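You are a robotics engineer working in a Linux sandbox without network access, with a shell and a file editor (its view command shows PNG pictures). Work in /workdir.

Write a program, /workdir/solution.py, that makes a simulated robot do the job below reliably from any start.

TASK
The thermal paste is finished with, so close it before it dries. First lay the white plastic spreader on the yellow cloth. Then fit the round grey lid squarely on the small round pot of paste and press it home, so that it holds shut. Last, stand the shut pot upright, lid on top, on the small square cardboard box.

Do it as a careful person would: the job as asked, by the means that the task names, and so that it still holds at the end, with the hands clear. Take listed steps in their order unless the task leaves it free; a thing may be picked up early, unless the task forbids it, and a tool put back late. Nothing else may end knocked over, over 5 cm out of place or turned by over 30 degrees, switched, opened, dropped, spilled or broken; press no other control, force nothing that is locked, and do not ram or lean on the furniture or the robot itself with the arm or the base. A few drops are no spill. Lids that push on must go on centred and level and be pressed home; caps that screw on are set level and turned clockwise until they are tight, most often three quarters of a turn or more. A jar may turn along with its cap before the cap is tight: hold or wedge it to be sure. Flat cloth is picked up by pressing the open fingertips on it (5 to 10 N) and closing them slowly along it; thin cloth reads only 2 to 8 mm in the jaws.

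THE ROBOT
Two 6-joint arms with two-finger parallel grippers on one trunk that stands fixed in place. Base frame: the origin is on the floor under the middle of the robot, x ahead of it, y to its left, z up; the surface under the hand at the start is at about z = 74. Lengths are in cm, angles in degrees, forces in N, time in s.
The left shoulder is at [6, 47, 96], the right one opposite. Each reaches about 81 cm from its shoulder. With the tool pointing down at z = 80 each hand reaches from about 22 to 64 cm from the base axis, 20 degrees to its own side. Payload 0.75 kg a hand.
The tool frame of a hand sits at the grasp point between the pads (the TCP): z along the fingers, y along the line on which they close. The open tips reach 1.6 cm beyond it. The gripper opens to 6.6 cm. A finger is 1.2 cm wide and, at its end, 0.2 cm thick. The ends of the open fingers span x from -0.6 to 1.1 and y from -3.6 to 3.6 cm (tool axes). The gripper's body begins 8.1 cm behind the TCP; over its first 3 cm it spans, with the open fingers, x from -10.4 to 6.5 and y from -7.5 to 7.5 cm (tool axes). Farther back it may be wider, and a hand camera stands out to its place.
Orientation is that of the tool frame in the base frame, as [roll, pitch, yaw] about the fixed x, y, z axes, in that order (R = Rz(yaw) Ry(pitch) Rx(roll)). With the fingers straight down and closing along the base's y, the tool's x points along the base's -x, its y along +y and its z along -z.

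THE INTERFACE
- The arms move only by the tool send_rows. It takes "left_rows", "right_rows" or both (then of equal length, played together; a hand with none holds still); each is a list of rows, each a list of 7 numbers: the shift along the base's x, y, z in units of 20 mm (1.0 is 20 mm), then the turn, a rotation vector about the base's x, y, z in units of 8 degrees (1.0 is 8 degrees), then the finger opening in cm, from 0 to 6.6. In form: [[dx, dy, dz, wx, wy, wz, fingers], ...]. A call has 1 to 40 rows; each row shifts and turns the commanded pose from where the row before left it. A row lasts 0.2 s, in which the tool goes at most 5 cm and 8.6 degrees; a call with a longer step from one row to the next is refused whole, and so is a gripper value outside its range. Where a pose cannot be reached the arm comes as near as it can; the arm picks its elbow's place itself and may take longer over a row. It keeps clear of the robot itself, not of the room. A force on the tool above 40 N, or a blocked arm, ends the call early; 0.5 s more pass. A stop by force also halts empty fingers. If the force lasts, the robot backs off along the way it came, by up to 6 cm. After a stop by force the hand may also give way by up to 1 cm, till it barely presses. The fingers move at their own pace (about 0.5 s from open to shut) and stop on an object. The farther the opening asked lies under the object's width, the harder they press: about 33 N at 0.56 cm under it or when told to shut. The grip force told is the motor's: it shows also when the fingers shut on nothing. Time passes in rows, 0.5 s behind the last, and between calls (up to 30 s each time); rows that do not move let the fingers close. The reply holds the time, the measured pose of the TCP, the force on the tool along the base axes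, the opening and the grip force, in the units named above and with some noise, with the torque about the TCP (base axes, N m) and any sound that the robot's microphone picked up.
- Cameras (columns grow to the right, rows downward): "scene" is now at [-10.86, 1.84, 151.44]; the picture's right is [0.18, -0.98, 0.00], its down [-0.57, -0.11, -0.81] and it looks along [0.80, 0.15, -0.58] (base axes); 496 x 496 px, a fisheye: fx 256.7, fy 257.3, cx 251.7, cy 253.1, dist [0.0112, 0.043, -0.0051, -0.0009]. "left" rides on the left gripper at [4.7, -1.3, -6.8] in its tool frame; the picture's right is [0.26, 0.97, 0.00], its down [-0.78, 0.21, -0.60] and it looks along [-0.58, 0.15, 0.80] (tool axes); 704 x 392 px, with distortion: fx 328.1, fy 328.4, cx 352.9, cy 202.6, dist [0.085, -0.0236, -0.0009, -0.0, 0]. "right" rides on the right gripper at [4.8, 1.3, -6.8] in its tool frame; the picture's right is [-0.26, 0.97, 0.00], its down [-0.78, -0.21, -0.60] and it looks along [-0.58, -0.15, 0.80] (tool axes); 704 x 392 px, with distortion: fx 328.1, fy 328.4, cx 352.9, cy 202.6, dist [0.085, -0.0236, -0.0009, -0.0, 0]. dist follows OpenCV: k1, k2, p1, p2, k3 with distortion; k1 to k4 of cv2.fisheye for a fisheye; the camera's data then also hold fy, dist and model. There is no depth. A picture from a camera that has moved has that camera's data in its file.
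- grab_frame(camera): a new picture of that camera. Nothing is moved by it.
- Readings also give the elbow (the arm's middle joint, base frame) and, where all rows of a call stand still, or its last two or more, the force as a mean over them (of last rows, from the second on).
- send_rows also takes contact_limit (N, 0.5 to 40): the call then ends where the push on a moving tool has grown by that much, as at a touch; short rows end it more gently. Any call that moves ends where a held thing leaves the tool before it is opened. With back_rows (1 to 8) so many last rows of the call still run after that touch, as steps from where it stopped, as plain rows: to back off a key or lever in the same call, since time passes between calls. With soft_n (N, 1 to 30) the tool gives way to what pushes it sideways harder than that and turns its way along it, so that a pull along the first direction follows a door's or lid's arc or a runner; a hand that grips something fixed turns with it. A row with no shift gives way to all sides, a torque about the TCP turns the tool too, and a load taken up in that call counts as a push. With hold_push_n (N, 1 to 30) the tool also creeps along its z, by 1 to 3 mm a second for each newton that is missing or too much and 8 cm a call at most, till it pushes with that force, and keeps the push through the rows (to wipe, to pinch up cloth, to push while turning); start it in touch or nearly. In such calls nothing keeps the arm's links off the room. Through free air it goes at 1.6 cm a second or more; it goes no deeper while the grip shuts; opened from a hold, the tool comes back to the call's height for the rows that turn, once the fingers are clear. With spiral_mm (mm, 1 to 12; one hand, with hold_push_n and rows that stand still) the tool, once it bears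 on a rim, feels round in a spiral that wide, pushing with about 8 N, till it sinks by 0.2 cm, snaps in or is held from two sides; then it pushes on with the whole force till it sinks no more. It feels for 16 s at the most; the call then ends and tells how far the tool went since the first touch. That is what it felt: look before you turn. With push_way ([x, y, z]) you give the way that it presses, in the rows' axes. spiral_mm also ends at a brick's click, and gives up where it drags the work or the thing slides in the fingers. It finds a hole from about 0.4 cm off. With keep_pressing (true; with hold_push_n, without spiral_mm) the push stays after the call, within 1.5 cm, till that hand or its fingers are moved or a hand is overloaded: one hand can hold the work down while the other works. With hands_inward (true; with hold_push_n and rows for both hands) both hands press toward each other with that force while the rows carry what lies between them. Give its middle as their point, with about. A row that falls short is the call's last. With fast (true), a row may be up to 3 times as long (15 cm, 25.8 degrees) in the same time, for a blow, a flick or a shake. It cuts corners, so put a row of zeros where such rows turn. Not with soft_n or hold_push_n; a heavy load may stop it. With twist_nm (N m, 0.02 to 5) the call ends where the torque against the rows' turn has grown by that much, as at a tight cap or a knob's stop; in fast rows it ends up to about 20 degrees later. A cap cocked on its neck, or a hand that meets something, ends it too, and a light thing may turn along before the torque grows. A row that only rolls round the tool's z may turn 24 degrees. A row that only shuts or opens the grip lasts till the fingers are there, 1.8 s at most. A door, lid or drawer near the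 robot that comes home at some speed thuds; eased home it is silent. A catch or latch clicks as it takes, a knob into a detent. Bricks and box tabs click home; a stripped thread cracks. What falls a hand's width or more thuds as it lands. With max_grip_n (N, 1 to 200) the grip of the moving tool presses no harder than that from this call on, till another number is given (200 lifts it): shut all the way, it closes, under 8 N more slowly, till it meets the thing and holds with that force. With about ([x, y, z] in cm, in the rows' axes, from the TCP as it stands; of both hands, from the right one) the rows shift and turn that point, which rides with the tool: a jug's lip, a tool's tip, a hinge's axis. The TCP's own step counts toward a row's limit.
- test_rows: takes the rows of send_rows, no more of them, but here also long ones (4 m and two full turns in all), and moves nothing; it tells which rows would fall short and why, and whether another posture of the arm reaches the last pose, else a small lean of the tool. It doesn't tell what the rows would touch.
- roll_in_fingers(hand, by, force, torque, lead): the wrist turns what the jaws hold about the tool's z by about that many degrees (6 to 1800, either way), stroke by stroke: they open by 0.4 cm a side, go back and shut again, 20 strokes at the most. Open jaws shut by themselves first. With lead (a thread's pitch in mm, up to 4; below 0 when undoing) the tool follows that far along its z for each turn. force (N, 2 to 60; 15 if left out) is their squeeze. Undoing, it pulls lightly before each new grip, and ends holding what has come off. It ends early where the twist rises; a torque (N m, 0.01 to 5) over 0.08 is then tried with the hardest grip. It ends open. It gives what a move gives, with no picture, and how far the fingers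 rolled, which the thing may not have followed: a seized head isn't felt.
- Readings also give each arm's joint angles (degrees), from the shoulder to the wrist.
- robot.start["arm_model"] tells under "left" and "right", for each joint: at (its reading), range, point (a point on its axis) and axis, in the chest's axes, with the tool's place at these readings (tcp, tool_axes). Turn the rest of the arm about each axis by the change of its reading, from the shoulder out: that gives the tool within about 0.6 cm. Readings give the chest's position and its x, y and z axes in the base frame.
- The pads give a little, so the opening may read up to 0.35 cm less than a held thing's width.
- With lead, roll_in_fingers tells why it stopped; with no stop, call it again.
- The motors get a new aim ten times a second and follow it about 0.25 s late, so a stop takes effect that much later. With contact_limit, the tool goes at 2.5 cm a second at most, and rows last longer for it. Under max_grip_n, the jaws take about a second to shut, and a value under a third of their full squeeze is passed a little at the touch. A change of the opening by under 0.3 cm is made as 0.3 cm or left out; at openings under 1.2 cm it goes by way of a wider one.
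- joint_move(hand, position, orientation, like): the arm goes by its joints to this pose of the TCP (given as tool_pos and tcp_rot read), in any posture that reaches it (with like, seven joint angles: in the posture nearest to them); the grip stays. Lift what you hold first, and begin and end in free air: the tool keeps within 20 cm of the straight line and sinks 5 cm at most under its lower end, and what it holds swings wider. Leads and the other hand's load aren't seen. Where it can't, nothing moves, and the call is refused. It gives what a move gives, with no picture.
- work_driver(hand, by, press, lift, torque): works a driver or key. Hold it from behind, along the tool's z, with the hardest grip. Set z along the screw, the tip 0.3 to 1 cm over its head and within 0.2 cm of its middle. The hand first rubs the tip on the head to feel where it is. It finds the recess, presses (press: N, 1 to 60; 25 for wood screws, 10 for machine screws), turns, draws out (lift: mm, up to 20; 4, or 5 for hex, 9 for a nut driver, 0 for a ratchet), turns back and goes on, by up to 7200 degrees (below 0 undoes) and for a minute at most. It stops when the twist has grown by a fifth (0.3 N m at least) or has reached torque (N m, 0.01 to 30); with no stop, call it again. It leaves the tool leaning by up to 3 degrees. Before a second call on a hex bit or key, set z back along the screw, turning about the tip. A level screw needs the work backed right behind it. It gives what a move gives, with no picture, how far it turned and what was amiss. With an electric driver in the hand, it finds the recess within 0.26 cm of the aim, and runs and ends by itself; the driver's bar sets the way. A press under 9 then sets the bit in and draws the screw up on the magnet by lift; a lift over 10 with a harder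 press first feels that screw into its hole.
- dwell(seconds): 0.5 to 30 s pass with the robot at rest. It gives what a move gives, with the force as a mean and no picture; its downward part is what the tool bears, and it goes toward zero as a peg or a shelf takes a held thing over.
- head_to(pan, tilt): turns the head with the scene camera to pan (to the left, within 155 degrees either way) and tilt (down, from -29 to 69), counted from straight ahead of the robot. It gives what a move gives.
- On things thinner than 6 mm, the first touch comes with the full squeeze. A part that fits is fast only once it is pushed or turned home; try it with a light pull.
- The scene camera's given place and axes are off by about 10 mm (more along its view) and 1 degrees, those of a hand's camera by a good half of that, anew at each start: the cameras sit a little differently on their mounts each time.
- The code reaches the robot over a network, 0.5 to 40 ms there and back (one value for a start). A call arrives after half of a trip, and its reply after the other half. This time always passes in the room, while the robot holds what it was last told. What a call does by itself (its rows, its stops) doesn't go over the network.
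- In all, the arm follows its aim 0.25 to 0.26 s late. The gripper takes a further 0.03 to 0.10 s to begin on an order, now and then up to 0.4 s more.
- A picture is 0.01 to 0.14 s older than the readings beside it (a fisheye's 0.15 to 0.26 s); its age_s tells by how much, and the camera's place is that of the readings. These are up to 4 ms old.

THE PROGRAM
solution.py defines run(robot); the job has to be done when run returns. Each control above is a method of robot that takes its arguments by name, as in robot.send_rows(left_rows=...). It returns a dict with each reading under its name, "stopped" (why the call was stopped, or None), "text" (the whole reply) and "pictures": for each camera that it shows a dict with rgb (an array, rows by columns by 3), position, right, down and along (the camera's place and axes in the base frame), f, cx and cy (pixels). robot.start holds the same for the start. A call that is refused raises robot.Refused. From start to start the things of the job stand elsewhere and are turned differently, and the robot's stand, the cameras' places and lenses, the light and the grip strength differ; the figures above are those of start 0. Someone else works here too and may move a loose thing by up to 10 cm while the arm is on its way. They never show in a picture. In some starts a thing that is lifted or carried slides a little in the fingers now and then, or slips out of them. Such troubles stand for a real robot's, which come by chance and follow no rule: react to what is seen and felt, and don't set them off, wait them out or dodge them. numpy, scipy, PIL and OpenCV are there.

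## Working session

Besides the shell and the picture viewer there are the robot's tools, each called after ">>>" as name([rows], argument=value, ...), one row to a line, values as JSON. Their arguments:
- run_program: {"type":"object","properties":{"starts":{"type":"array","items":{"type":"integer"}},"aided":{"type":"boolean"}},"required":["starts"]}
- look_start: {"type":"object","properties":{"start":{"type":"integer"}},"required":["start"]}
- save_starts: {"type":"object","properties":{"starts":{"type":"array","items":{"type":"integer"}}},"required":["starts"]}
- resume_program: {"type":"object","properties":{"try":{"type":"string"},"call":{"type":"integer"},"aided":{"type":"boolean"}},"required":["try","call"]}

Start 0 reads:
clock: 0.0
left_tool_pos: [29.02, 0.43, 105.01]
left_tcp_rot: [179.3, -0.3, -180.0]
left_wrist_force: [0.1, 1.9, -0.7]
left_moment: [-0.05, -0.05, 0.04]
left_grip_width: 6.6
left_gripper_force: 0.0
left_joint angles: [63.7, 40.2, 0.0, 30.5, 0.0, 110.1, 63.6]
left_elbow: [16.6, 25.61, 115.09]
right_tool_pos: [36.54, -37.35, 106.6]
right_tcp_rot: [-179.7, -0.3, -179.9]
right_wrist_force: [0.2, -0.1, -0.2]
right_moment: [0.03, -0.04, 0.02]
right_grip_width: 6.6
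right_gripper_force: 0.0
right_joint angles: [17.6, -7.2, 0.0, 97.1, -0.2, 90.6, 17.5]
right_elbow: [8.11, -46.29, 126.51]
chest position: [-0.0, 0.0, 96.01]
chest axes: [[1.0, 0.0, 0.0], [0.0, 1.0, 0.0], [0.0, 0.0, 1.0]]
head pan, tilt: [10.6, 35.5]
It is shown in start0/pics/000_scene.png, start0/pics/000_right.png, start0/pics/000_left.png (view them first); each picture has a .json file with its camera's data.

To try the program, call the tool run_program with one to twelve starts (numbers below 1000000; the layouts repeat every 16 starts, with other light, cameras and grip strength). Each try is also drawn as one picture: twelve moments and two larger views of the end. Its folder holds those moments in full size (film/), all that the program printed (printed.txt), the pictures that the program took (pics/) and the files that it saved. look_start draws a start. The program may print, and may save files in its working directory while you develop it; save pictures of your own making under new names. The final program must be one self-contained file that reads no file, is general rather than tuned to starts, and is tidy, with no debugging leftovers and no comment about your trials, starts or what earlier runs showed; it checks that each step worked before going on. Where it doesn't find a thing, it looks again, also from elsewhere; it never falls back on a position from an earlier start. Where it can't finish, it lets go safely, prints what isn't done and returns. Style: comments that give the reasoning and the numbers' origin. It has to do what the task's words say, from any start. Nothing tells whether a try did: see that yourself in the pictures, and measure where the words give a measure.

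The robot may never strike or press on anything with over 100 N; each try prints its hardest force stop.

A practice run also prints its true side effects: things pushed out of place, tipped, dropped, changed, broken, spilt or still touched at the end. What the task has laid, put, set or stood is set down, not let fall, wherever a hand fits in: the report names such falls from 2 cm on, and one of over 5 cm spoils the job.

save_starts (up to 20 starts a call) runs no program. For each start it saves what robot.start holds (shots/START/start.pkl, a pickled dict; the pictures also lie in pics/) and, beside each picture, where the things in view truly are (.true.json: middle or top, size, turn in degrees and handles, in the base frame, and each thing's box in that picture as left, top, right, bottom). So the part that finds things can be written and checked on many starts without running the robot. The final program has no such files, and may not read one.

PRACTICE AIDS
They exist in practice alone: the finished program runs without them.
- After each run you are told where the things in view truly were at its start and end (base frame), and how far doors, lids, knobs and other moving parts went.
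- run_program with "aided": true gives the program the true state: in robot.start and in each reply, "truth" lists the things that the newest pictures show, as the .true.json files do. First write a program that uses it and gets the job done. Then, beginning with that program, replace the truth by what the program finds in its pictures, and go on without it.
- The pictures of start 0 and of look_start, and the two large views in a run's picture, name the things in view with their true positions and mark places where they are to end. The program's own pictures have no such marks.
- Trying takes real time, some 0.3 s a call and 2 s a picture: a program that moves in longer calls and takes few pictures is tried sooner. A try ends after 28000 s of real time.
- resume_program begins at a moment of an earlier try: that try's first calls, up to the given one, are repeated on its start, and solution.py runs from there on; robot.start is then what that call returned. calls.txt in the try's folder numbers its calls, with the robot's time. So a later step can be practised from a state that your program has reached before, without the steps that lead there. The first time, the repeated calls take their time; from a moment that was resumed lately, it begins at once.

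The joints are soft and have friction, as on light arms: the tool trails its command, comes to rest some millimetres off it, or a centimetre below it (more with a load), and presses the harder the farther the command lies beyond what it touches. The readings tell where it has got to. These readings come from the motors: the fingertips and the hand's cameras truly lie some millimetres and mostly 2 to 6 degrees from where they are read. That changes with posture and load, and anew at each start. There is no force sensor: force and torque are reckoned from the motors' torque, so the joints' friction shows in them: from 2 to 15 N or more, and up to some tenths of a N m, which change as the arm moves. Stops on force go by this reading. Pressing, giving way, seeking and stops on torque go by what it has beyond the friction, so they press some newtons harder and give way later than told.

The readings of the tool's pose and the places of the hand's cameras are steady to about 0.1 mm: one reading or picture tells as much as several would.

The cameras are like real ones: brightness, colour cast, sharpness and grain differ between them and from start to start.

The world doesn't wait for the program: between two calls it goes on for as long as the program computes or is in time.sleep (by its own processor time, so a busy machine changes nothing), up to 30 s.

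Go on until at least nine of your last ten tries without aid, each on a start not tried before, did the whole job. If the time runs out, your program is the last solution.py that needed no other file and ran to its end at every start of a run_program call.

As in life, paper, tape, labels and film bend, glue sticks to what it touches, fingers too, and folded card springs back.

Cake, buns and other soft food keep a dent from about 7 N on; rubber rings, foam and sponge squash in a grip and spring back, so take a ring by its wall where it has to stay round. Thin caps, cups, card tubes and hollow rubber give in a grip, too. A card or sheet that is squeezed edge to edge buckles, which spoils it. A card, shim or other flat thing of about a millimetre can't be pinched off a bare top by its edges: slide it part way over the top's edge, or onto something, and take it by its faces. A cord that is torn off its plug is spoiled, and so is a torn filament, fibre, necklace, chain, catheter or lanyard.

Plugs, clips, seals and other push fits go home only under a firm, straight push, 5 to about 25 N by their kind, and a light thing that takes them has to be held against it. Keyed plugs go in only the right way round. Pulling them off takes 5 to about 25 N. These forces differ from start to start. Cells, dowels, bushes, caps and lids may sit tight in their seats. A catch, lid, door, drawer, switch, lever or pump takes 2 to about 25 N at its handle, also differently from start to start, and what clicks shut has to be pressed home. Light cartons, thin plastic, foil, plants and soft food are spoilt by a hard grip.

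```bash
cd /workdir; ls -laR . | head -50; cat start0/pics/*.json; nproc; free -g; python3 -c "import cv2, numpy, scipy; print(cv2.__version__, numpy.__version__, scipy.__version__)"
```

```text
.:
total 16
drwxr-xr-x  4 agent agent 4096 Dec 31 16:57 .
drwxr-xr-x 22 root  root  4096 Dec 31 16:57 ..
drwxr-xr-x  2 agent agent 4096 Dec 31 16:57 pics
drwxr-xr-x  3 agent agent 4096 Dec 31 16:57 start0

./pics:
total 8
drwxr-xr-x 2 agent agent 4096 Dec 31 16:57 .
drwxr-xr-x 4 agent agent 4096 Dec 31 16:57 ..

./start0:
total 12
drwxr-xr-x 3 agent agent 4096 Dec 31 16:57 .
drwxr-xr-x 4 agent agent 4096 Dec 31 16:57 ..
drwxr-xr-x 2 agent agent 4096 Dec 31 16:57 pics

./start0/pics:
total 1160
drwxr-xr-x 2 agent agent   4096 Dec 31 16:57 .
drwxr-xr-x 3 agent agent   4096 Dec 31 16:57 ..
-rw-r--r-- 1 agent agent    272 Jan  1  1970 000_left.json
-rw-r--r-- 1 agent agent 409407 Jan  1  1970 000_left.png
-rw-r--r-- 1 agent agent    272 Jan  1  1970 000_right.json
-rw-r--r-- 1 agent agent 383226 Jan  1  1970 000_right.png
-rw-r--r-- 1 agent agent    272 Jan  1  1970 000_scene.json
-rw-r--r-- 1 agent agent 369555 Jan  1  1970 000_scene.png
{"position": [24.35, -0.92, 111.89], "right": [-0.2537, 0.9672, 0.0139], "down": [0.7794, 0.1959, 0.5952], "along": [0.5729, 0.1618, -0.8035], "f": 328.1, "cx": 352.9, "cy": 202.6, "fy": 328.4, "dist": [0.085, -0.0236, -0.0009, -0.0, 0], "model": "radial", "age_s": 0.021}{"position": [31.87, -36.11, 113.53], "right": [0.2562, 0.9666, -0.005], "down": [0.7787, -0.2034, 0.5935], "along": [0.5727, -0.156, -0.8047], "f": 328.1, "cx": 352.9, "cy": 202.6, "fy": 328.4, "dist": [0.085, -0.0236, -0.0009, -0.0, 0], "model": "radial", "age_s": 0.04}{"position": [-10.86, 1.84, 151.44], "right": [0.1833, -0.9831, 0.0], "down": [-0.5707, -0.1064, -0.8142], "along":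 [0.8004, 0.1492, -0.5806], "f": 256.7, "cx": 251.7, "cy": 253.1, "fy": 257.3, "dist": [0.0112, 0.043, -0.0051, -0.0009], "model": "fisheye", "age_s": 0.185}2
               total        used        free      shared  buff/cache   available
Mem:               3           0           3           0           0           3
Swap:              0           0           0
4.12.0 2.3.5 1.16.1
```

View /workdir/start0/pics/000_scene.png

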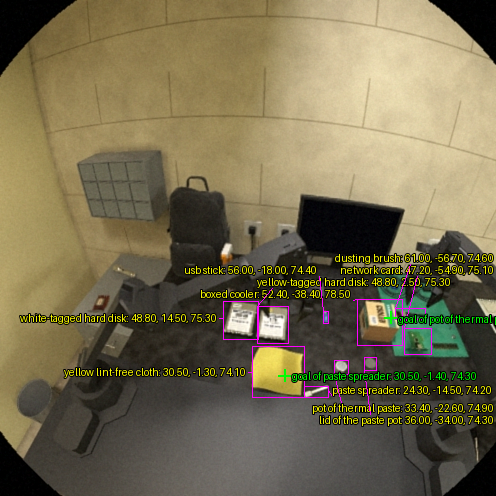

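View /workdir/start0/pics/000_right.png

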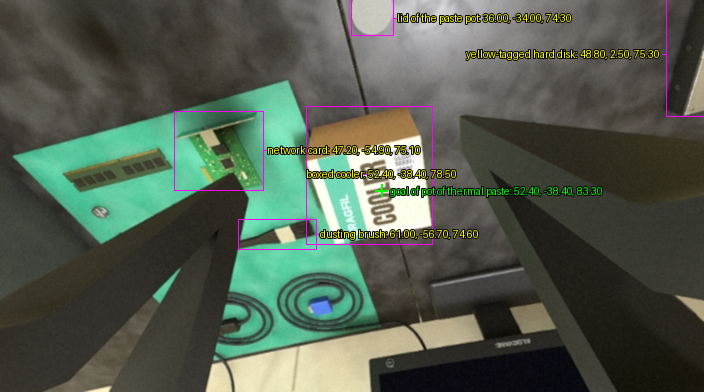

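View /workdir/start0/pics/000_left.png

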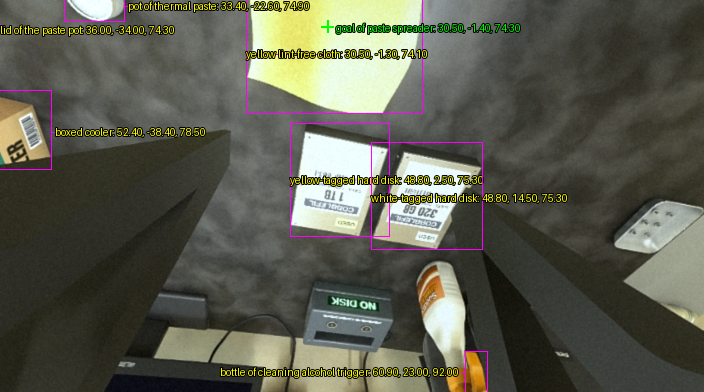

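>>> save_starts(starts=[0,1,2,3,4,5,6,7,8,9,10,11,12,13,14,15])

```text
shots/0: start.pkl, pics/000_scene.true.json, pics/000_right.true.json, pics/000_left.true.json
shots/1: start.pkl, pics/000_scene.true.json, pics/000_right.true.json, pics/000_left.true.json
shots/2: start.pkl, pics/000_scene.true.json, pics/000_right.true.json, pics/000_left.true.json
shots/3: start.pkl, pics/000_scene.true.json, pics/000_right.true.json, pics/000_left.true.json
shots/4: start.pkl, pics/000_scene.true.json, pics/000_right.true.json, pics/000_left.true.json
shots/5: start.pkl, pics/000_scene.true.json, pics/000_right.true.json, pics/000_left.true.json
shots/6: start.pkl, pics/000_scene.true.json, pics/000_right.true.json, pics/000_left.true.json
shots/7: start.pkl, pics/000_scene.true.json, pics/000_right.true.json, pics/000_left.true.json
shots/8: start.pkl, pics/000_scene.true.json, pics/000_right.true.json, pics/000_left.true.json
shots/9: start.pkl, pics/000_scene.true.json, pics/000_right.true.json, pics/000_left.true.json
shots/10: start.pkl, pics/000_scene.true.json, pics/000_right.true.json, pics/000_left.true.json
shots/11: start.pkl, pics/000_scene.true.json, pics/000_right.true.json, pics/000_left.true.json
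shots/12: start.pkl, pics/000_scene.true.json, pics/000_right.true.json, pics/000_left.true.json
shots/13: start.pkl, pics/000_scene.true.json, pics/000_right.true.json, pics/000_left.true.json
shots/14: start.pkl, pics/000_scene.true.json, pics/000_right.true.json, pics/000_left.true.json
shots/15: start.pkl, pics/000_scene.true.json, pics/000_right.true.json, pics/000_left.true.json
```

```bash
cd /workdir; ls -R shots | head -40; python3 -c "import torch" ; python3 -c "import sklearn"; python3 -c "import matplotlib"; pip list 2>/dev/null
```

```text
shots:
0
1
10
11
12
13
14
15
2
3
4
5
6
7
8
9

shots/0:
pics
start.pkl

shots/0/pics:
000_left.json
000_left.png
000_left.true.json
000_right.json
000_right.png
000_right.true.json
000_scene.json
000_scene.png
000_scene.true.json

shots/1:
pics
start.pkl

shots/1/pics:
000_left.json
000_left.pngTraceback (most recent call last):
  File "<string>", line 1, in <module>
    import torch
ModuleNotFoundError: No module named 'torch'
Traceback (most recent call last):
  File "<string>", line 1, in <module>
    import sklearn
ModuleNotFoundError: No module named 'sklearn'
Traceback (most recent call last):
  File "<string>", line 1, in <module>
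    import matplotlib
ModuleNotFoundError: No module named 'matplotlib'
```

```bash
cd /workdir; cat shots/0/pics/000_scene.true.json; echo; python3 -c "
import pickle
d=pickle.load(open('shots/0/start.pkl','rb'))
for k,v in d.items():
    if k=='pictures':
        for c,p in v.items(): print(c,{a:(b.shape if a=='rgb' else b) for a,b in p.items()})
    else: print(k,repr(v))
"
```

```text
{"time_s": 0.0, "things": [{"name": "paste spreader", "centre": [24.3, -14.5, 74.2], "size": [8.2, 1.6, 0.5], "yaw": 116.0, "tilt": 0, "foot_top_z": [74.0, 74.5], "box": [304, 386, 328, 397]}, {"name": "yellow lint-free cloth", "centre": [30.5, -1.3, 74.1], "corners": [[38.2, 6.0, 74.1], [22.8, 5.9, 74.1], [22.3, -9.6, 74.1], [37.7, -9.5, 74.1]], "top_z": 74.5, "own_corners": [[22.3, -9.6, 74.1], [37.7, -9.5, 74.1], [38.2, 6.0, 74.1], [22.8, 5.9, 74.1]], "lies_open": 1.0, "box": [252, 346, 304, 397]}, {"name": "pot of thermal paste", "centre": [33.4, -22.6, 74.9], "size": [3.8, 3.8, 1.8], "yaw": 155.0, "tilt": 0, "foot_top_z": [74.0, 75.8], "box": [334, 360, 348, 374]}, {"name": "boxed cooler", "centre": [52.4, -38.4, 78.5], "size": [12.0, 12.0, 9.0], "yaw": 178.0, "tilt": 0, "foot_top_z": [74.0, 83.0], "box": [357, 299, 402, 345]}, {"name": "lid of the paste pot", "centre": [36.0, -34.0, 74.3], "size": [4.2, 4.2, 0.7], "yaw": 0.0, "tilt": 0, "foot_top_z": [74.0, 74.7], "box": [364, 357, 376, 370]}, {"name": "yellow-tagged hard disk", "centre": [48.8, 2.5, 75.3], "size": [10.2, 2.6, 14.7], "yaw": 90.0, "tilt": 89, "foot_top_z": [73.8, 76.7], "box": [257, 306, 288, 343]}, {"name": "network card", "centre": [47.2, -54.9, 75.1], "size": [9.6, 1.8, 10.2], "yaw": 0.0, "tilt": 90, "foot_top_z": [74.2, 76.0], "box": [404, 328, 431, 354]}, {"name": "white-tagged hard disk", "centre": [48.8, 14.5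, 75.3], "size": [10.2, 2.6, 14.7], "yaw": 90.0, "tilt": 89, "foot_top_z": [73.8, 76.7], "box": [223, 301, 258, 339]}, {"name": "bottle of cleaning alcohol trigger", "centre": [60.9, 23.0, 92.0], "handles": [[60.3, 23.0, 91.5]], "moves": "turns", "axis": [0.0, -1.0, 0.0], "pivot": [61.4, 23.0, 94.3], "now": -0.0, "shut_open": [0.0, 20.0]}, {"name": "usb stick", "centre": [56.0, -18.0, 74.4], "size": [5.8, 1.8, 0.9], "yaw": 0.0, "tilt": 0, "foot_top_z": [74.0, 74.9], "box": [323, 311, 328, 323]}, {"name": "dusting brush", "centre": [61.0, -56.7, 74.6], "size": [15.5, 3.2, 0.8], "yaw": 90.0, "tilt": 0, "foot_top_z": [74.2, 75.0], "box": [395, 308, 425, 319]}]}
stopped None
text 'clock: 0.0\nleft_tool_pos: [29.02, 0.43, 105.01]\nleft_tcp_rot: [179.3, -0.3, -180.0]\nleft_wrist_force: [0.1, 1.9, -0.7]\nleft_moment: [-0.05, -0.05, 0.04]\nleft_grip_width: 6.6\nleft_gripper_force: 0.0\nleft_joint angles: [63.7, 40.2, 0.0, 30.5, 0.0, 110.1, 63.6]\nleft_elbow: [16.6, 25.61, 115.09]\nright_tool_pos: [36.54, -37.35, 106.6]\nright_tcp_rot: [-179.7, -0.3, -179.9]\nright_wrist_force: [0.2, -0.1, -0.2]\nright_moment: [0.03, -0.04, 0.02]\nright_grip_width: 6.6\nright_gripper_force: 0.0\nright_joint angles: [17.6, -7.2, 0.0, 97.1, -0.2, 90.6, 17.5]\nright_elbow: [8.11, -46.29, 126.51]\nchest position: [-0.0, 0.0, 96.01]\nchest axes: [[1.0, 0.0, 0.0], [0.0, 1.0, 0.0], [0.0, 0.0, 1.0]]\nhead pan, tilt: [10.6, 35.5]'
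clock 0.0
left_tool_pos [29.02, 0.43, 105.01]
left_tcp_rot [179.3, -0.3, -180.0]
left_wrist_force [0.1, 1.9, -0.7]
left_moment [-0.05, -0.05, 0.04]
left_grip_width 6.6
left_gripper_force 0.0
left_joint angles [63.7, 40.2, 0.0, 30.5, 0.0, 110.1, 63.6]
left_elbow [16.6, 25.61, 115.09]
right_tool_pos [36.54, -37.35, 106.6]
right_tcp_rot [-179.7, -0.3, -179.9]
right_wrist_force [0.2, -0.1, -0.2]
right_moment [0.03, -0.04, 0.02]
right_grip_width 6.6
right_gripper_force 0.0
right_joint angles [17.6, -7.2, 0.0, 97.1, -0.2, 90.6, 17.5]
right_elbow [8.11, -46.29, 126.51]
chest position [-0.0, 0.0, 96.01]
chest axes [[1.0, 0.0, 0.0], [0.0, 1.0, 0.0], [0.0, 0.0, 1.0]]
head pan, tilt [10.6, 35.5]
scene {'position': array([-10.86,   1.84, 151.44]), 'right': array([ 0.1833, -0.9831,  0.    ]), 'down': array([-0.5707, -0.1064, -0.8142]), 'along': array([ 0.8004,  0.1492, -0.5806]), 'f': 256.7, 'cx': 251.7, 'cy': 253.1, 'fy': 257.3, 'dist': array([ 0.0112,  0.043 , -0.0051, -0.0009]), 'model': 'fisheye', 'age_s': 0.185, 'rgb': (496, 496, 3)}
right {'position': array([ 31.87, -36.11, 113.53]), 'right': array([ 0.2562,  0.9666, -0.005 ]), 'down': array([ 0.7787, -0.2034,  0.5935]), 'along': array([ 0.5727, -0.156 , -0.8047]), 'f': 328.1, 'cx': 352.9, 'cy': 202.6, 'fy': 328.4, 'dist': array([ 0.085 , -0.0236, -0.0009, -0.    ,  0.    ]), 'model': 'radial', 'age_s': 0.04, 'rgb': (392, 704, 3)}
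left {'position': array([ 24.35,  -0.92, 111.89]), 'right': array([-0.2537,  0.9672,  0.0139]), 'down': array([0.7794, 0.1959, 0.5952]), 'along': array([ 0.5729,  0.1618, -0.8035]), 'f': 328.1, 'cx': 352.9, 'cy': 202.6, 'fy': 328.4, 'dist': array([ 0.085 , -0.0236, -0.0009, -0.    ,  0.    ]), 'model': 'radial', 'age_s': 0.021, 'rgb': (392, 704, 3)}
arm_model {'left': {'at': [63.68, 40.23, 0.0, 30.46, 0.04, 110.1, 63.62], 'range': [[-175.0, 175.0], [-104.0, 70.0], [0.0, 0.0], [2.0, 178.0], [-175.0, 175.0], [-105.0, 126.0], [-175.0, 175.0]], 'point': [[6.0, 47.0, -4.8], [6.0, 47.0, 0.0], [6.0, 47.0, 0.0], [16.61, 25.56, 19.06], [24.97, 8.64, 25.67], [29.16, 0.18, 28.98], [29.09, 0.3, 18.5]], 'axis': [[0.0, 0.0, -1.0], [0.8964, 0.4433, 0.0], [0.0, 0.0, 0.0], [0.8964, 0.4433, 0.0], [-0.4184, 0.8459, -0.3306], [0.8965, 0.4431, -0.0006], [0.0067, -0.0121, 0.9999]], 'slides': [False, False, False, False, False, False, False], 'tcp': [29.03, 0.42, 9.0], 'tool_axes': [[-1.0, 0.0005, 0.0059], [0.0005, 0.9999, 0.0121], [-0.0059, 0.0121, -0.9999]]}, 'right': {'at': [17.62, -7.19, 0.0, 97.05, -0.16, 90.57, 17.48], 'range': [[-175.0, 175.0], [-104.0, 70.0], [0.0, 0.0], [2.0, 178.0], [-175.0, 175.0], [-105.0, 126.0], [-175.0, 175.0]], 'point': [[6.0, -47.0, -4.81], [6.0, -47.0, 0.0], [6.0, -47.0, 0.0], [8.05, -46.35, 30.51], [27.12, -40.29, 30.56], [36.65, -37.27, 30.58], [36.58, -37.32, 20.11]], 'axis': [[0.0, 0.0, 1.0], [-0.3027, 0.9531, 0.0], [0.0, 0.0, 0.0], [-0.3027, 0.9531, 0.0], [0.9531, 0.3027, 0.0024], [-0.3027, 0.9531, -0.0027], [-0.0064, -0.0049, -1.0]], 'slides': [False, False, False, False, False, False, False], 'tcp': [36.53, -37.36, 10.61], 'tool_axes': [[-1.0, -0.0016, 0.0056], [-0.0016, 1.0, -0.0049], [-0.0056, -0.0049, -1.0]]}}
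```

```bash
cd /workdir; python3 -c "
import json,pickle
for s in range(16):
    t=json.load(open(f'shots/{s}/pics/000_scene.true.json'))['things']
    d=pickle.load(open(f'shots/{s}/start.pkl','rb'))
    print(s,d['left_tool_pos'],d['right_tool_pos'],d['head pan, tilt'],d['pictures']['scene']['position'],d['chest position'])
    for x in t:
        if any(k in x['name'] for k in ['spreader','cloth','pot','cooler']):
            print('    ',x['name'],x['centre'],x.get('size'),x.get('yaw'),x.get('foot_top_z',x.get('top_z')))
    print('    others',[ (x['name'][:12],x['centre'][:2]) for x in t if not any(k in x['name'] for k in ['spreader','cloth','pot','cooler'])])
"
python3 -c "
import cv2,numpy as np,pickle
ims=[]
for s in range(16):
    d=pickle.load(open(f'/workdir/shots/{s}/start.pkl','rb'))
    im=d['pictures']['scene']['rgb'][:,:,::-1].copy()
    cv2.putText(im,str(s),(10,30),0,1,(0,0,255),2)
    ims.append(im)
for k in range(2):
    g=ims[k*8:k*8+8]
    cv2.imwrite(f'/workdir/pics/scenes{k}.png',np.vstack([np.hstack(g[:4]),np.hstack(g[4:])]))
"
```

```text
0 [29.02, 0.43, 105.01] [36.54, -37.35, 106.6] [10.6, 35.5] [-10.86   1.84 151.44] [-0.0, 0.0, 96.01]
     paste spreader [24.3, -14.5, 74.2] [8.2, 1.6, 0.5] 116.0 [74.0, 74.5]
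     yellow lint-free cloth [30.5, -1.3, 74.1] None None 74.5
     pot of thermal paste [33.4, -22.6, 74.9] [3.8, 3.8, 1.8] 155.0 [74.0, 75.8]
     boxed cooler [52.4, -38.4, 78.5] [12.0, 12.0, 9.0] 178.0 [74.0, 83.0]
     lid of the paste pot [36.0, -34.0, 74.3] [4.2, 4.2, 0.7] 0.0 [74.0, 74.7]
    others [('yellow-tagge', [48.8, 2.5]), ('network card', [47.2, -54.9]), ('white-tagged', [48.8, 14.5]), ('bottle of cl', [60.9, 23.0]), ('usb stick', [56.0, -18.0]), ('dusting brus', [61.0, -56.7])]
1 [32.73, 13.53, 105.73] [36.18, -20.98, 105.09] [-18.4, 47.5] [-12.21  -2.82 149.45] [0.0, 0.01, 96.0]
     paste spreader [35.1, -2.5, 74.2] [8.2, 1.6, 0.5] 14.0 [74.0, 74.5]
     yellow lint-free cloth [35.5, 8.7, 74.1] None None 74.5
     pot of thermal paste [38.5, -13.6, 74.9] [3.8, 3.8, 1.8] -173.0 [74.0, 75.8]
     boxed cooler [64.1, -23.0, 78.5] [12.0, 12.0, 9.0] 166.0 [74.0, 83.0]
     lid of the paste pot [41.0, -24.0, 74.3] [4.2, 4.2, 0.7] 0.0 [74.0, 74.7]
    others [('yellow-tagge', [53.8, 12.5]), ('white-tagged', [53.8, 24.5]), ('bottle of cl', [65.9, 33.0]), ('usb stick', [61.0, -8.0]), ('network card', [52.2, -44.9])]
2 [34.7, 6.67, 98.24] [40.54, -30.26, 97.71] [17.6, 54.8] [-12.98   2.44 148.35] [-0.02, -0.0, 95.99]
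     paste spreader [31.2, -16.4, 74.2] [8.2, 1.6, 0.5] -125.0 [74.0, 74.5]
     yellow lint-free cloth [35.5, -1.3, 74.1] None None 74.5
     pot of thermal paste [38.6, -21.4, 74.9] [3.8, 3.8, 1.8] 105.0 [74.0, 75.8]
     boxed cooler [63.8, -28.4, 78.5] [12.0, 12.0, 9.0] 153.0 [74.0, 83.0]
     lid of the paste pot [41.0, -34.0, 74.3] [4.2, 4.2, 0.7] 0.0 [74.0, 74.7]
    others [('yellow-tagge', [53.8, 2.5]), ('white-tagged', [53.8, 14.5]), ('usb stick', [61.0, -18.0]), ('network card', [52.2, -54.9]), ('bottle of cl', [69.0, 23.0]), ('dusting brus', [66.0, -56.7])]
3 [28.98, 0.33, 100.85] [39.07, -34.05, 100.45] [-0.3, 63.5] [-1.3770e+01 -4.0000e-02  1.4721e+02] [0.01, -0.01, 96.0]
     paste spreader [34.7, -21.6, 74.2] [8.2, 1.6, 0.5] 116.0 [74.0, 74.5]
     yellow lint-free cloth [40.5, -1.3, 74.1] None None 74.5
     pot of thermal paste [44.9, -25.5, 74.9] [3.8, 3.8, 1.8] 103.0 [74.0, 75.8]
     boxed cooler [57.6, -31.4, 78.5] [12.0, 12.0, 9.0] 64.0 [74.0, 83.0]
     lid of the paste pot [46.0, -34.0, 74.3] [4.2, 4.2, 0.7] 0.0 [74.0, 74.7]
    others [('network card', [57.2, -54.9]), ('yellow-tagge', [58.8, 2.5]), ('usb stick', [66.0, -18.0]), ('white-tagged', [58.8, 14.5])]
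4 [28.42, 5.79, 106.59] [41.18, -31.23, 105.3] [-24.5, 63.9] [-14.46  -2.85 147.16] [0.01, 0.0, 96.0]
     paste spreader [28.0, -18.4, 74.2] [8.2, 1.6, 0.5] -137.0 [74.0, 74.5]
     yellow lint-free cloth [30.5, 3.7, 74.1] None None 74.5
     pot of thermal paste [35.9, -20.5, 74.9] [3.8, 3.8, 1.8] 50.0 [74.0, 75.8]
     boxed cooler [50.0, -28.6, 78.5] [12.0, 12.0, 9.0] -29.0 [74.0, 83.0]
     lid of the paste pot [36.0, -29.0, 74.3] [4.2, 4.2, 0.7] 0.0 [74.0, 74.7]
    others [('network card', [47.2, -49.9]), ('yellow-tagge', [48.8, 7.5]), ('usb stick', [56.0, -13.0]), ('white-tagged', [48.8, 19.5]), ('dusting brus', [61.0, -51.7]), ('bottle of cl', [60.9, 28.0])]
5 [28.43, 5.91, 106.09] [41.29, -28.66, 99.1] [3.6, 56.2] [-12.79   0.49 148.16] [0.01, -0.01, 96.0]
     paste spreader [40.0, -12.8, 74.2] [8.2, 1.6, 0.5] 13.0 [74.0, 74.5]
     yellow lint-free cloth [35.5, 3.7, 74.1] None None 74.5
     pot of thermal paste [33.3, -20.6, 74.9] [3.8, 3.8, 1.8] -12.0 [74.0, 75.8]
     boxed cooler [67.1, -29.2, 78.5] [12.0, 12.0, 9.0] -26.0 [74.0, 83.0]
     lid of the paste pot [41.0, -29.0, 74.3] [4.2, 4.2, 0.7] 0.0 [74.0, 74.7]
    others [('network card', [52.2, -49.9]), ('usb stick', [61.0, -13.0]), ('yellow-tagge', [53.8, 7.5]), ('dusting brus', [66.0, -51.7]), ('white-tagged', [53.8, 19.5]), ('eight gigaby', [50.0, -65.0])]
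6 [34.0, 9.84, 97.99] [43.36, -34.45, 102.26] [-20.0, 43.9] [-11.95  -3.18 150.01] [0.01, -0.0, 96.0]
     paste spreader [38.3, -10.6, 74.2] [8.2, 1.6, 0.5] 172.0 [74.0, 74.5]
     yellow lint-free cloth [35.5, 3.7, 74.1] None None 74.5
     pot of thermal paste [32.9, -16.3, 74.9] [3.8, 3.8, 1.8] 39.0 [74.0, 75.8]
     boxed cooler [53.7, -23.7, 78.5] [12.0, 12.0, 9.0] 18.0 [74.0, 83.0]
     lid of the paste pot [41.0, -29.0, 74.3] [4.2, 4.2, 0.7] 0.0 [74.0, 74.7]Traceback (most recent call last):
  File "<string>", line 10, in <module>
    print('    others',[ (x['name'][:12],x['centre'][:2]) for x in t if not any(k in x['name'] for k in ['spreader','cloth','pot','cooler'])])
                                         ~^^^^^^^^^^
KeyError: 'centre'
```

View /workdir/pics/scenes0.png

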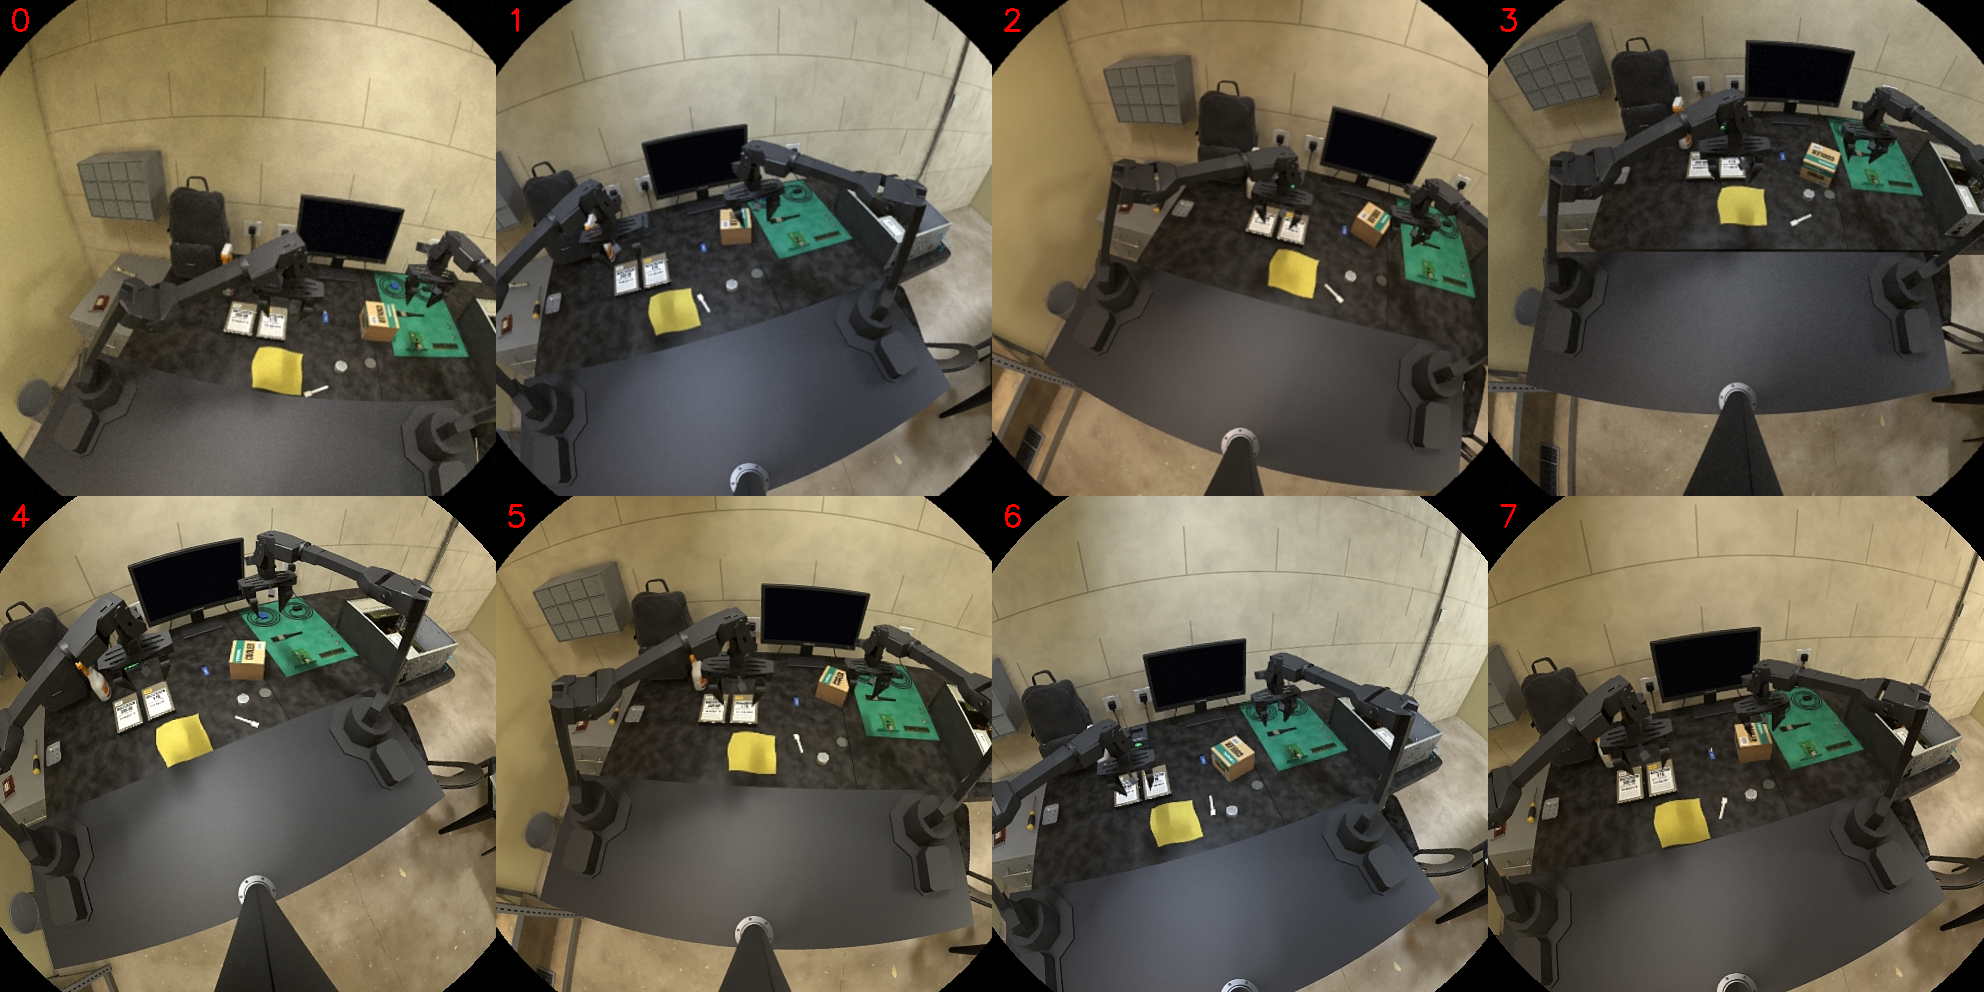

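View /workdir/pics/scenes1.png

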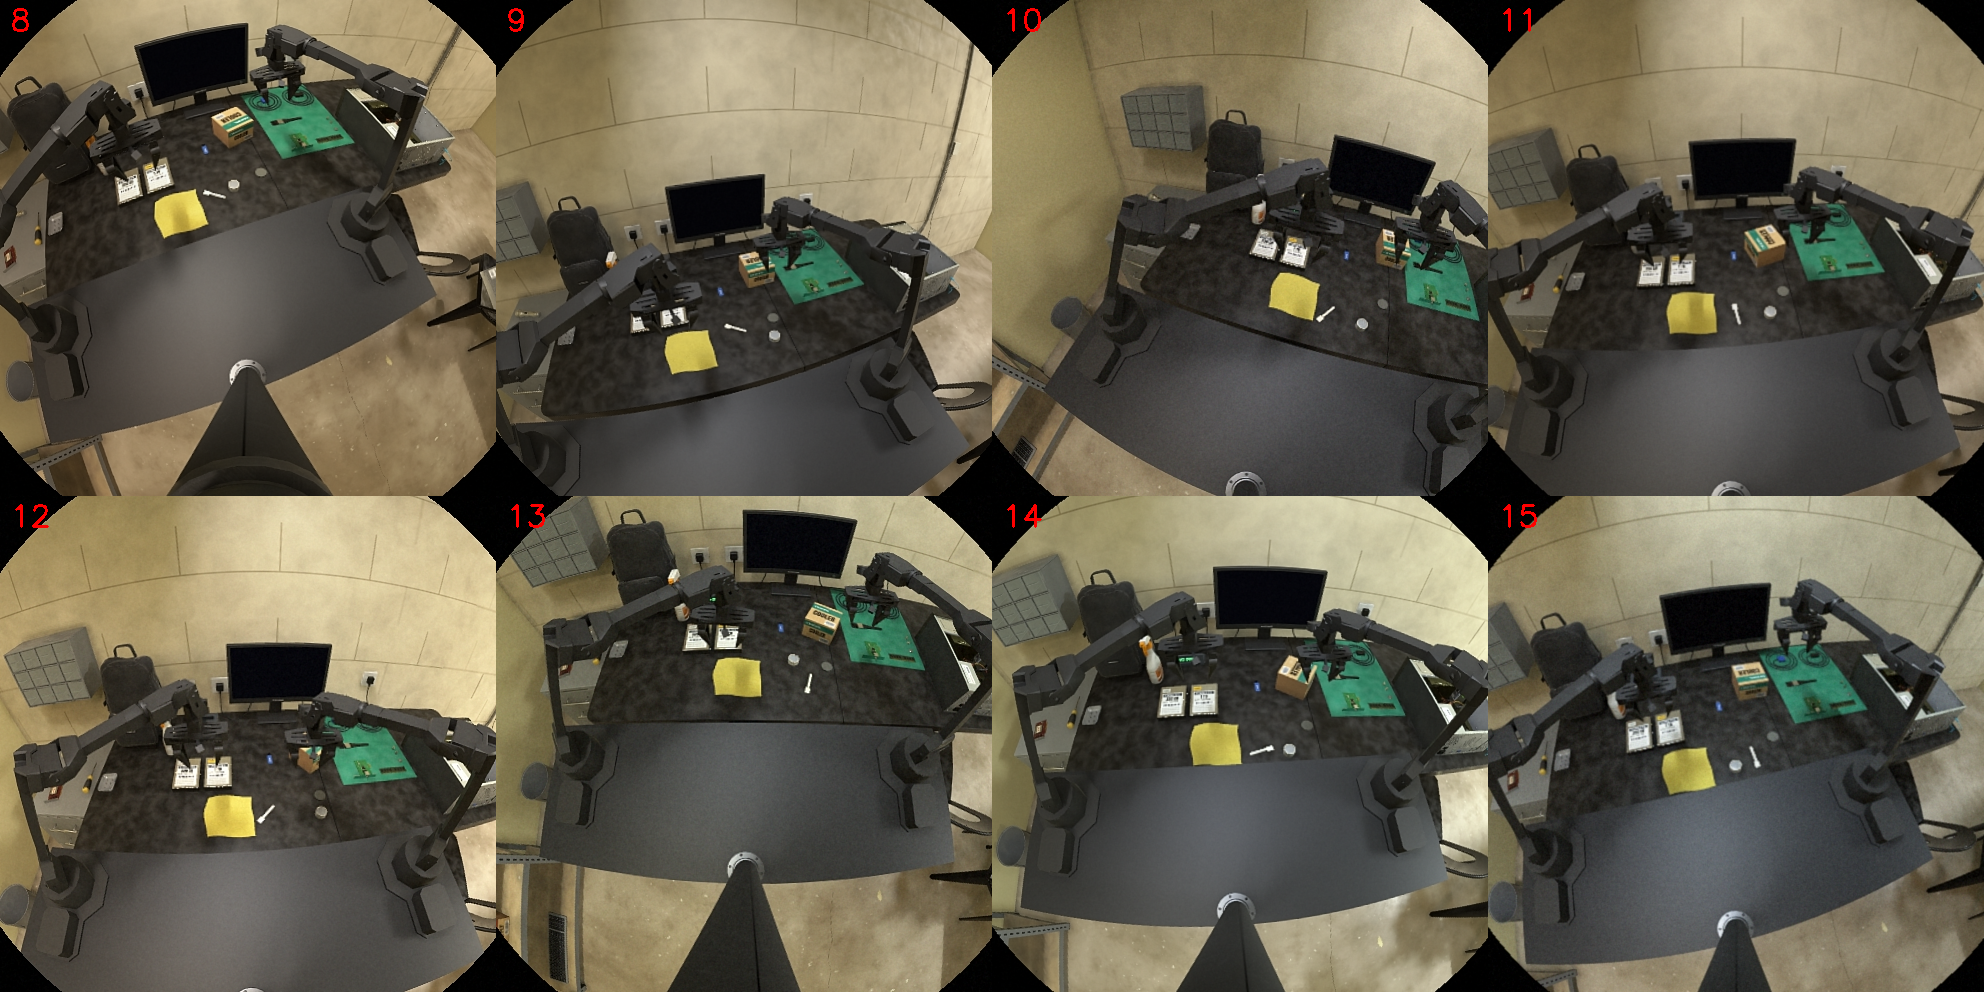

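```bash
cd /workdir; python3 -c "
import json,pickle
for s in range(16):
    t=json.load(open(f'shots/{s}/pics/000_scene.true.json'))['things']
    d=pickle.load(open(f'shots/{s}/start.pkl','rb'))
    o={}
    for x in t:
        for k in ['spreader','cloth','pot of','cooler','lid']:
            if k in x['name']: o[k]=x['centre'][:2]+[x.get('yaw')]
    print(s,o)
"
python3 -c "
import cv2,numpy as np,pickle
ims=[]
for s in [1,4,6,8,12,15]:
    d=pickle.load(open(f'/workdir/shots/{s}/start.pkl','rb'))
    im=d['pictures']['right']['rgb'][:,:,::-1].copy()
    cv2.putText(im,str(s),(10,30),0,1,(0,0,255),2)
    ims.append(im)
cv2.imwrite(f'/workdir/pics/rights.png',np.vstack([np.hstack(ims[:2]),np.hstack(ims[2:4]),np.hstack(ims[4:])]))
"
```

```text
0 {'spreader': [24.3, -14.5, 116.0], 'cloth': [30.5, -1.3, None], 'pot of': [33.4, -22.6, 155.0], 'cooler': [52.4, -38.4, 178.0], 'lid': [36.0, -34.0, 0.0]}
1 {'spreader': [35.1, -2.5, 14.0], 'cloth': [35.5, 8.7, None], 'pot of': [38.5, -13.6, -173.0], 'cooler': [64.1, -23.0, 166.0], 'lid': [41.0, -24.0, 0.0]}
2 {'spreader': [31.2, -16.4, -125.0], 'cloth': [35.5, -1.3, None], 'pot of': [38.6, -21.4, 105.0], 'cooler': [63.8, -28.4, 153.0], 'lid': [41.0, -34.0, 0.0]}
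3 {'spreader': [34.7, -21.6, 116.0], 'cloth': [40.5, -1.3, None], 'pot of': [44.9, -25.5, 103.0], 'cooler': [57.6, -31.4, 64.0], 'lid': [46.0, -34.0, 0.0]}
4 {'spreader': [28.0, -18.4, -137.0], 'cloth': [30.5, 3.7, None], 'pot of': [35.9, -20.5, 50.0], 'cooler': [50.0, -28.6, -29.0], 'lid': [36.0, -29.0, 0.0]}
5 {'spreader': [40.0, -12.8, 13.0], 'cloth': [35.5, 3.7, None], 'pot of': [33.3, -20.6, -12.0], 'cooler': [67.1, -29.2, -26.0], 'lid': [41.0, -29.0, 0.0]}
6 {'spreader': [38.3, -10.6, 172.0], 'cloth': [35.5, 3.7, None], 'pot of': [32.9, -16.3, 39.0], 'cooler': [53.7, -23.7, 18.0], 'lid': [41.0, -29.0, 0.0]}
7 {'spreader': [31.7, -11.0, -26.0], 'cloth': [30.5, 3.7, None], 'pot of': [33.2, -21.4, -148.0], 'cooler': [53.9, -29.0, 172.0], 'lid': [36.0, -29.0, 0.0]}
8 {'spreader': [37.8, -10.0, 50.0], 'cloth': [35.5, 3.7, None], 'pot of': [38.3, -17.5, 67.0], 'cooler': [65.2, -26.4, 106.0], 'lid': [41.0, -29.0, 0.0]}
9 {'spreader': [45.8, -14.2, 54.0], 'cloth': [40.5, 3.7, None], 'pot of': [37.6, -26.3, 172.0], 'cooler': [70.9, -30.5, 93.0], 'lid': [46.0, -29.0, 0.0]}
10 {'spreader': [36.2, -8.5, 145.0], 'cloth': [40.5, 3.7, None], 'pot of': [34.9, -21.2, 144.0], 'cooler': [72.2, -32.3, 90.0], 'lid': [46.0, -29.0, 0.0]}
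11 {'spreader': [33.6, -6.6, 8.0], 'cloth': [35.5, 8.7, None], 'pot of': [32.3, -17.7, 174.0], 'cooler': [60.9, -20.3, 18.0], 'lid': [41.0, -24.0, 0.0]}
12 {'spreader': [35.3, -8.9, 136.0], 'cloth': [35.5, 3.7, None], 'pot of': [33.4, -27.5, -41.0], 'cooler': [60.1, -29.3, 125.0], 'lid': [41.0, -29.0, 0.0]}
13 {'spreader': [38.2, -21.4, 164.0], 'cloth': [40.5, 3.7, None], 'pot of': [47.9, -16.5, 176.0], 'cooler': [65.5, -29.3, -117.0], 'lid': [46.0, -29.0, 0.0]}
14 {'spreader': [26.8, -11.5, -75.0], 'cloth': [30.5, 3.7, None], 'pot of': [25.9, -20.6, 122.0], 'cooler': [56.4, -28.3, 148.0], 'lid': [36.0, -29.0, 0.0]}
15 {'spreader': [29.7, -20.0, -179.0], 'cloth': [30.5, 3.7, None], 'pot of': [27.2, -12.6, -148.0], 'cooler': [62.9, -27.7, 90.0], 'lid': [36.0, -29.0, 0.0]}
```

View /workdir/pics/rights.png

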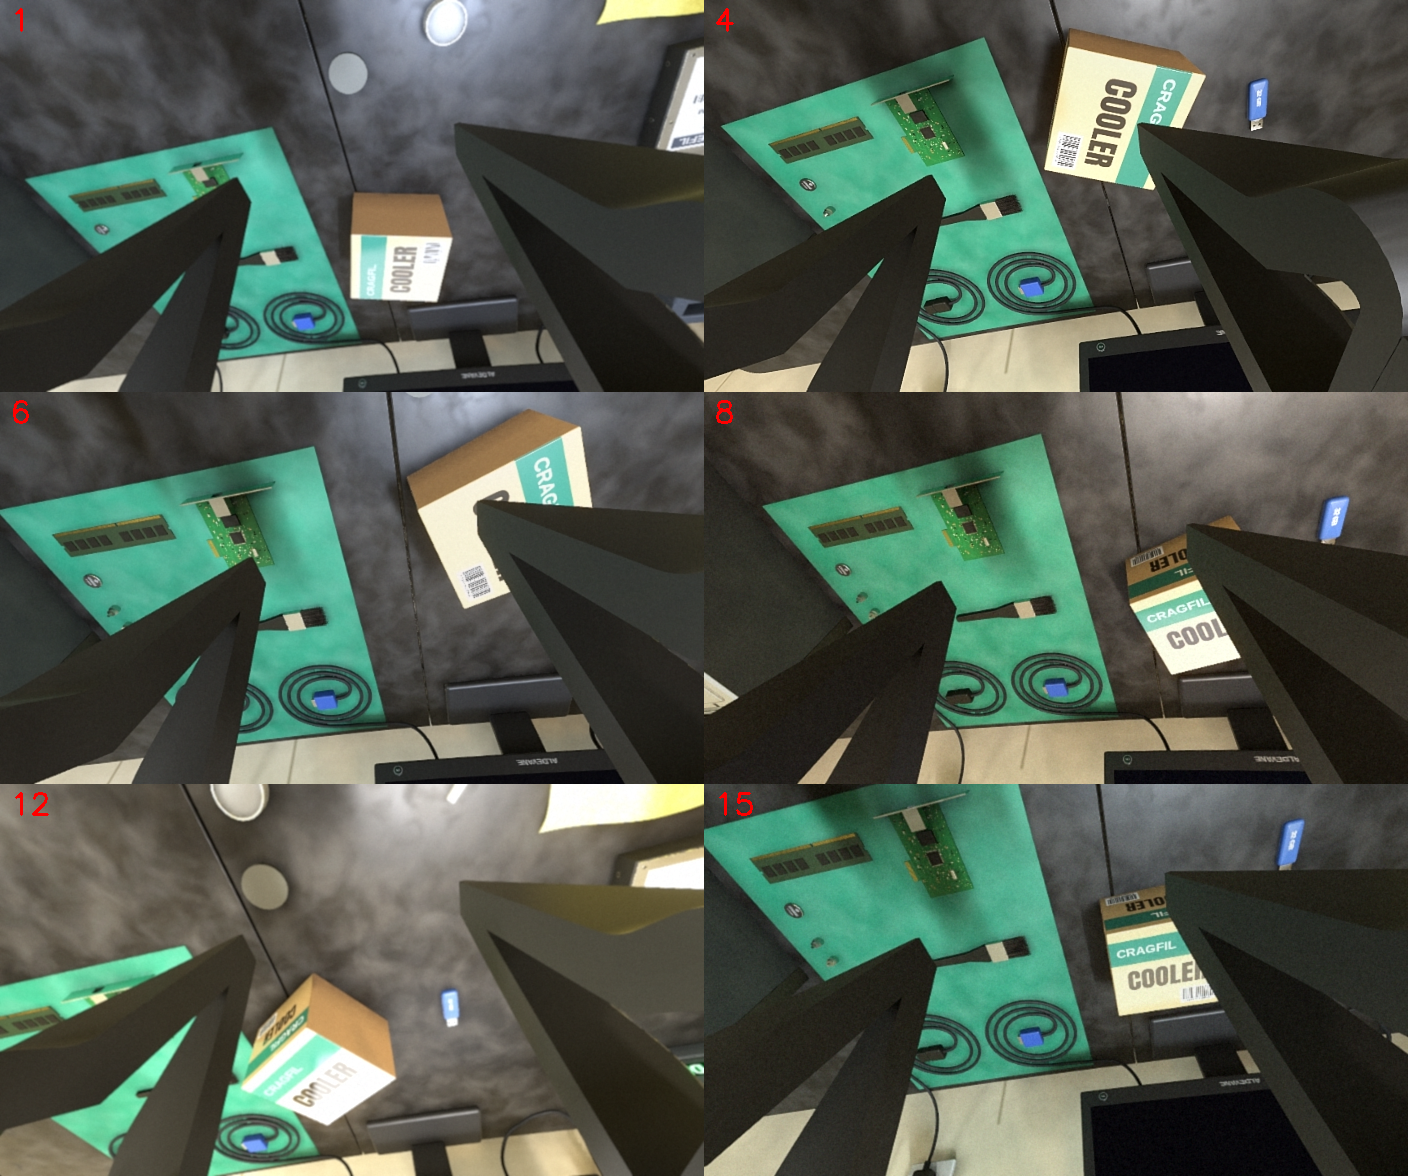

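```bash
mkdir -p /workdir/dev; cd /workdir; cat > dev/explore_lib.py <<'EOF'
import numpy as np, pickle
from scipy.spatial.transform import Rotation as Rot
LOG=[]
def rotm(rpy): return Rot.from_euler('xyz',rpy,degrees=True).as_matrix()
DOWN=np.diag([-1.,1,-1])
def ori(yaw,lean=0):
    return Rot.from_euler('z',yaw,degrees=True).as_matrix()@Rot.from_euler('y',-lean,degrees=True).as_matrix()@DOWN
class Arm:
    def __init__(s,robot,side):
        s.r=robot;s.side=side;s.last=robot.start
        s.cp=s.pos.copy();s.cR=s.R.copy();s.g=6.6
    @property
    def pos(s): return np.array(s.last[s.side+'_tool_pos'])
    @property
    def R(s): return rotm(s.last[s.side+'_tcp_rot'])
    def send(s,rows,tag='',**k):
        r=s.r.send_rows(**{s.side+'_rows':[[float(x) for x in q] for q in rows]},**k); s.last=r
        print(tag,'t',r['clock'],'cmd',np.round(s.cp,2),'pos',r[s.side+'_tool_pos'],'rot',r[s.side+'_tcp_rot'],'F',r[s.side+'_wrist_force'],'w',r[s.side+'_grip_width'],r[s.side+'_gripper_force'],r['stopped'],list(r['pictures']))
        LOG.append((tag,s.cp.copy(),s.cR.copy(),r))
        return r
    def go(s,p,R=None,g=None,step=3,tag='',still=0,**k):
        R=s.cR if R is None else R
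        if g is not None: s.g=g
        d=np.array(p,float)-s.cp; w=Rot.from_matrix(R@s.cR.T).as_rotvec(degrees=True)
        n=int(max(1,np.ceil(np.linalg.norm(d)/step),np.ceil(np.linalg.norm(w)/7)))
        s.cp=np.array(p,float);s.cR=R
        return s.send([[*(d/n/2),*(w/n/8),s.g]]*n+[[0]*6+[s.g]]*still,tag,**k)
    def snap(s,tag,cam=None):
        r=s.r.grab_frame(camera=cam or s.side); LOG.append((tag,s.cp.copy(),s.cR.copy(),r)); return r
def thing(r,name):
    for t in r['truth']:
        if t['name'].startswith(name): return t
def save(): pickle.dump(LOG,open('log.pkl','wb'))
EOF
cat > dev/e1.py <<'EOF'
def run(robot):
    try: main(robot)
    finally: save()
def main(robot):
    A=Arm(robot,'right')
    print(type(robot.start['truth']), robot.start['truth'] if not isinstance(robot.start['truth'],list) else '')
    T={n:np.array(thing(robot.start,n)['centre']) for n in ['paste spreader','pot of','lid of','boxed']}
    for i in range(3): r=A.send([[0]*6+[6.6]]*2,'zero')
    print(r['text']); print(r.keys())
    r=A.snap('s0'); print(r['text']); print(r.keys())
    lid=T['lid of']
    for z in [95,88,83,80,78]:
        A.go([lid[0],lid[1],z],ori(20),tag='lid%d'%z); A.snap('lid%d'%z)
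    for g in [5,4,3,2,1,0,6.6]:
        A.go(A.cp,g=g,tag='g%s'%g,still=3); A.snap('g%s'%g)
    for i in range(6):
        A.go(A.cp+[0.1,0,0],tag='dx')
    for i in range(6):
        A.go(A.cp-[0.1,0,0],tag='-dx')
    for i in range(6):
        A.go(A.cp+[0,0.1,0],tag='dy')
    for i in range(6):
        A.go(A.cp-[0,0.1,0],tag='-dy')
    for i in range(6):
        A.go(A.cp+[0,0,0.1],tag='dz')
    for i in range(6):
        A.go(A.cp-[0,0,0.1],tag='-dz')
    A.go([lid[0],lid[1],84],tag='up')
    for n in ['pot of','paste spreader']:
        p=T[n]
        for z in [88,83,80]:
            A.go([p[0],p[1],z],ori(20),tag=n+'%d'%z); A.snap(n+'%d'%z)
        A.go([p[0],p[1],88],ori(20),tag='up')
EOF
cat dev/explore_lib.py dev/e1.py > solution.py
```

```text
(no output)
```

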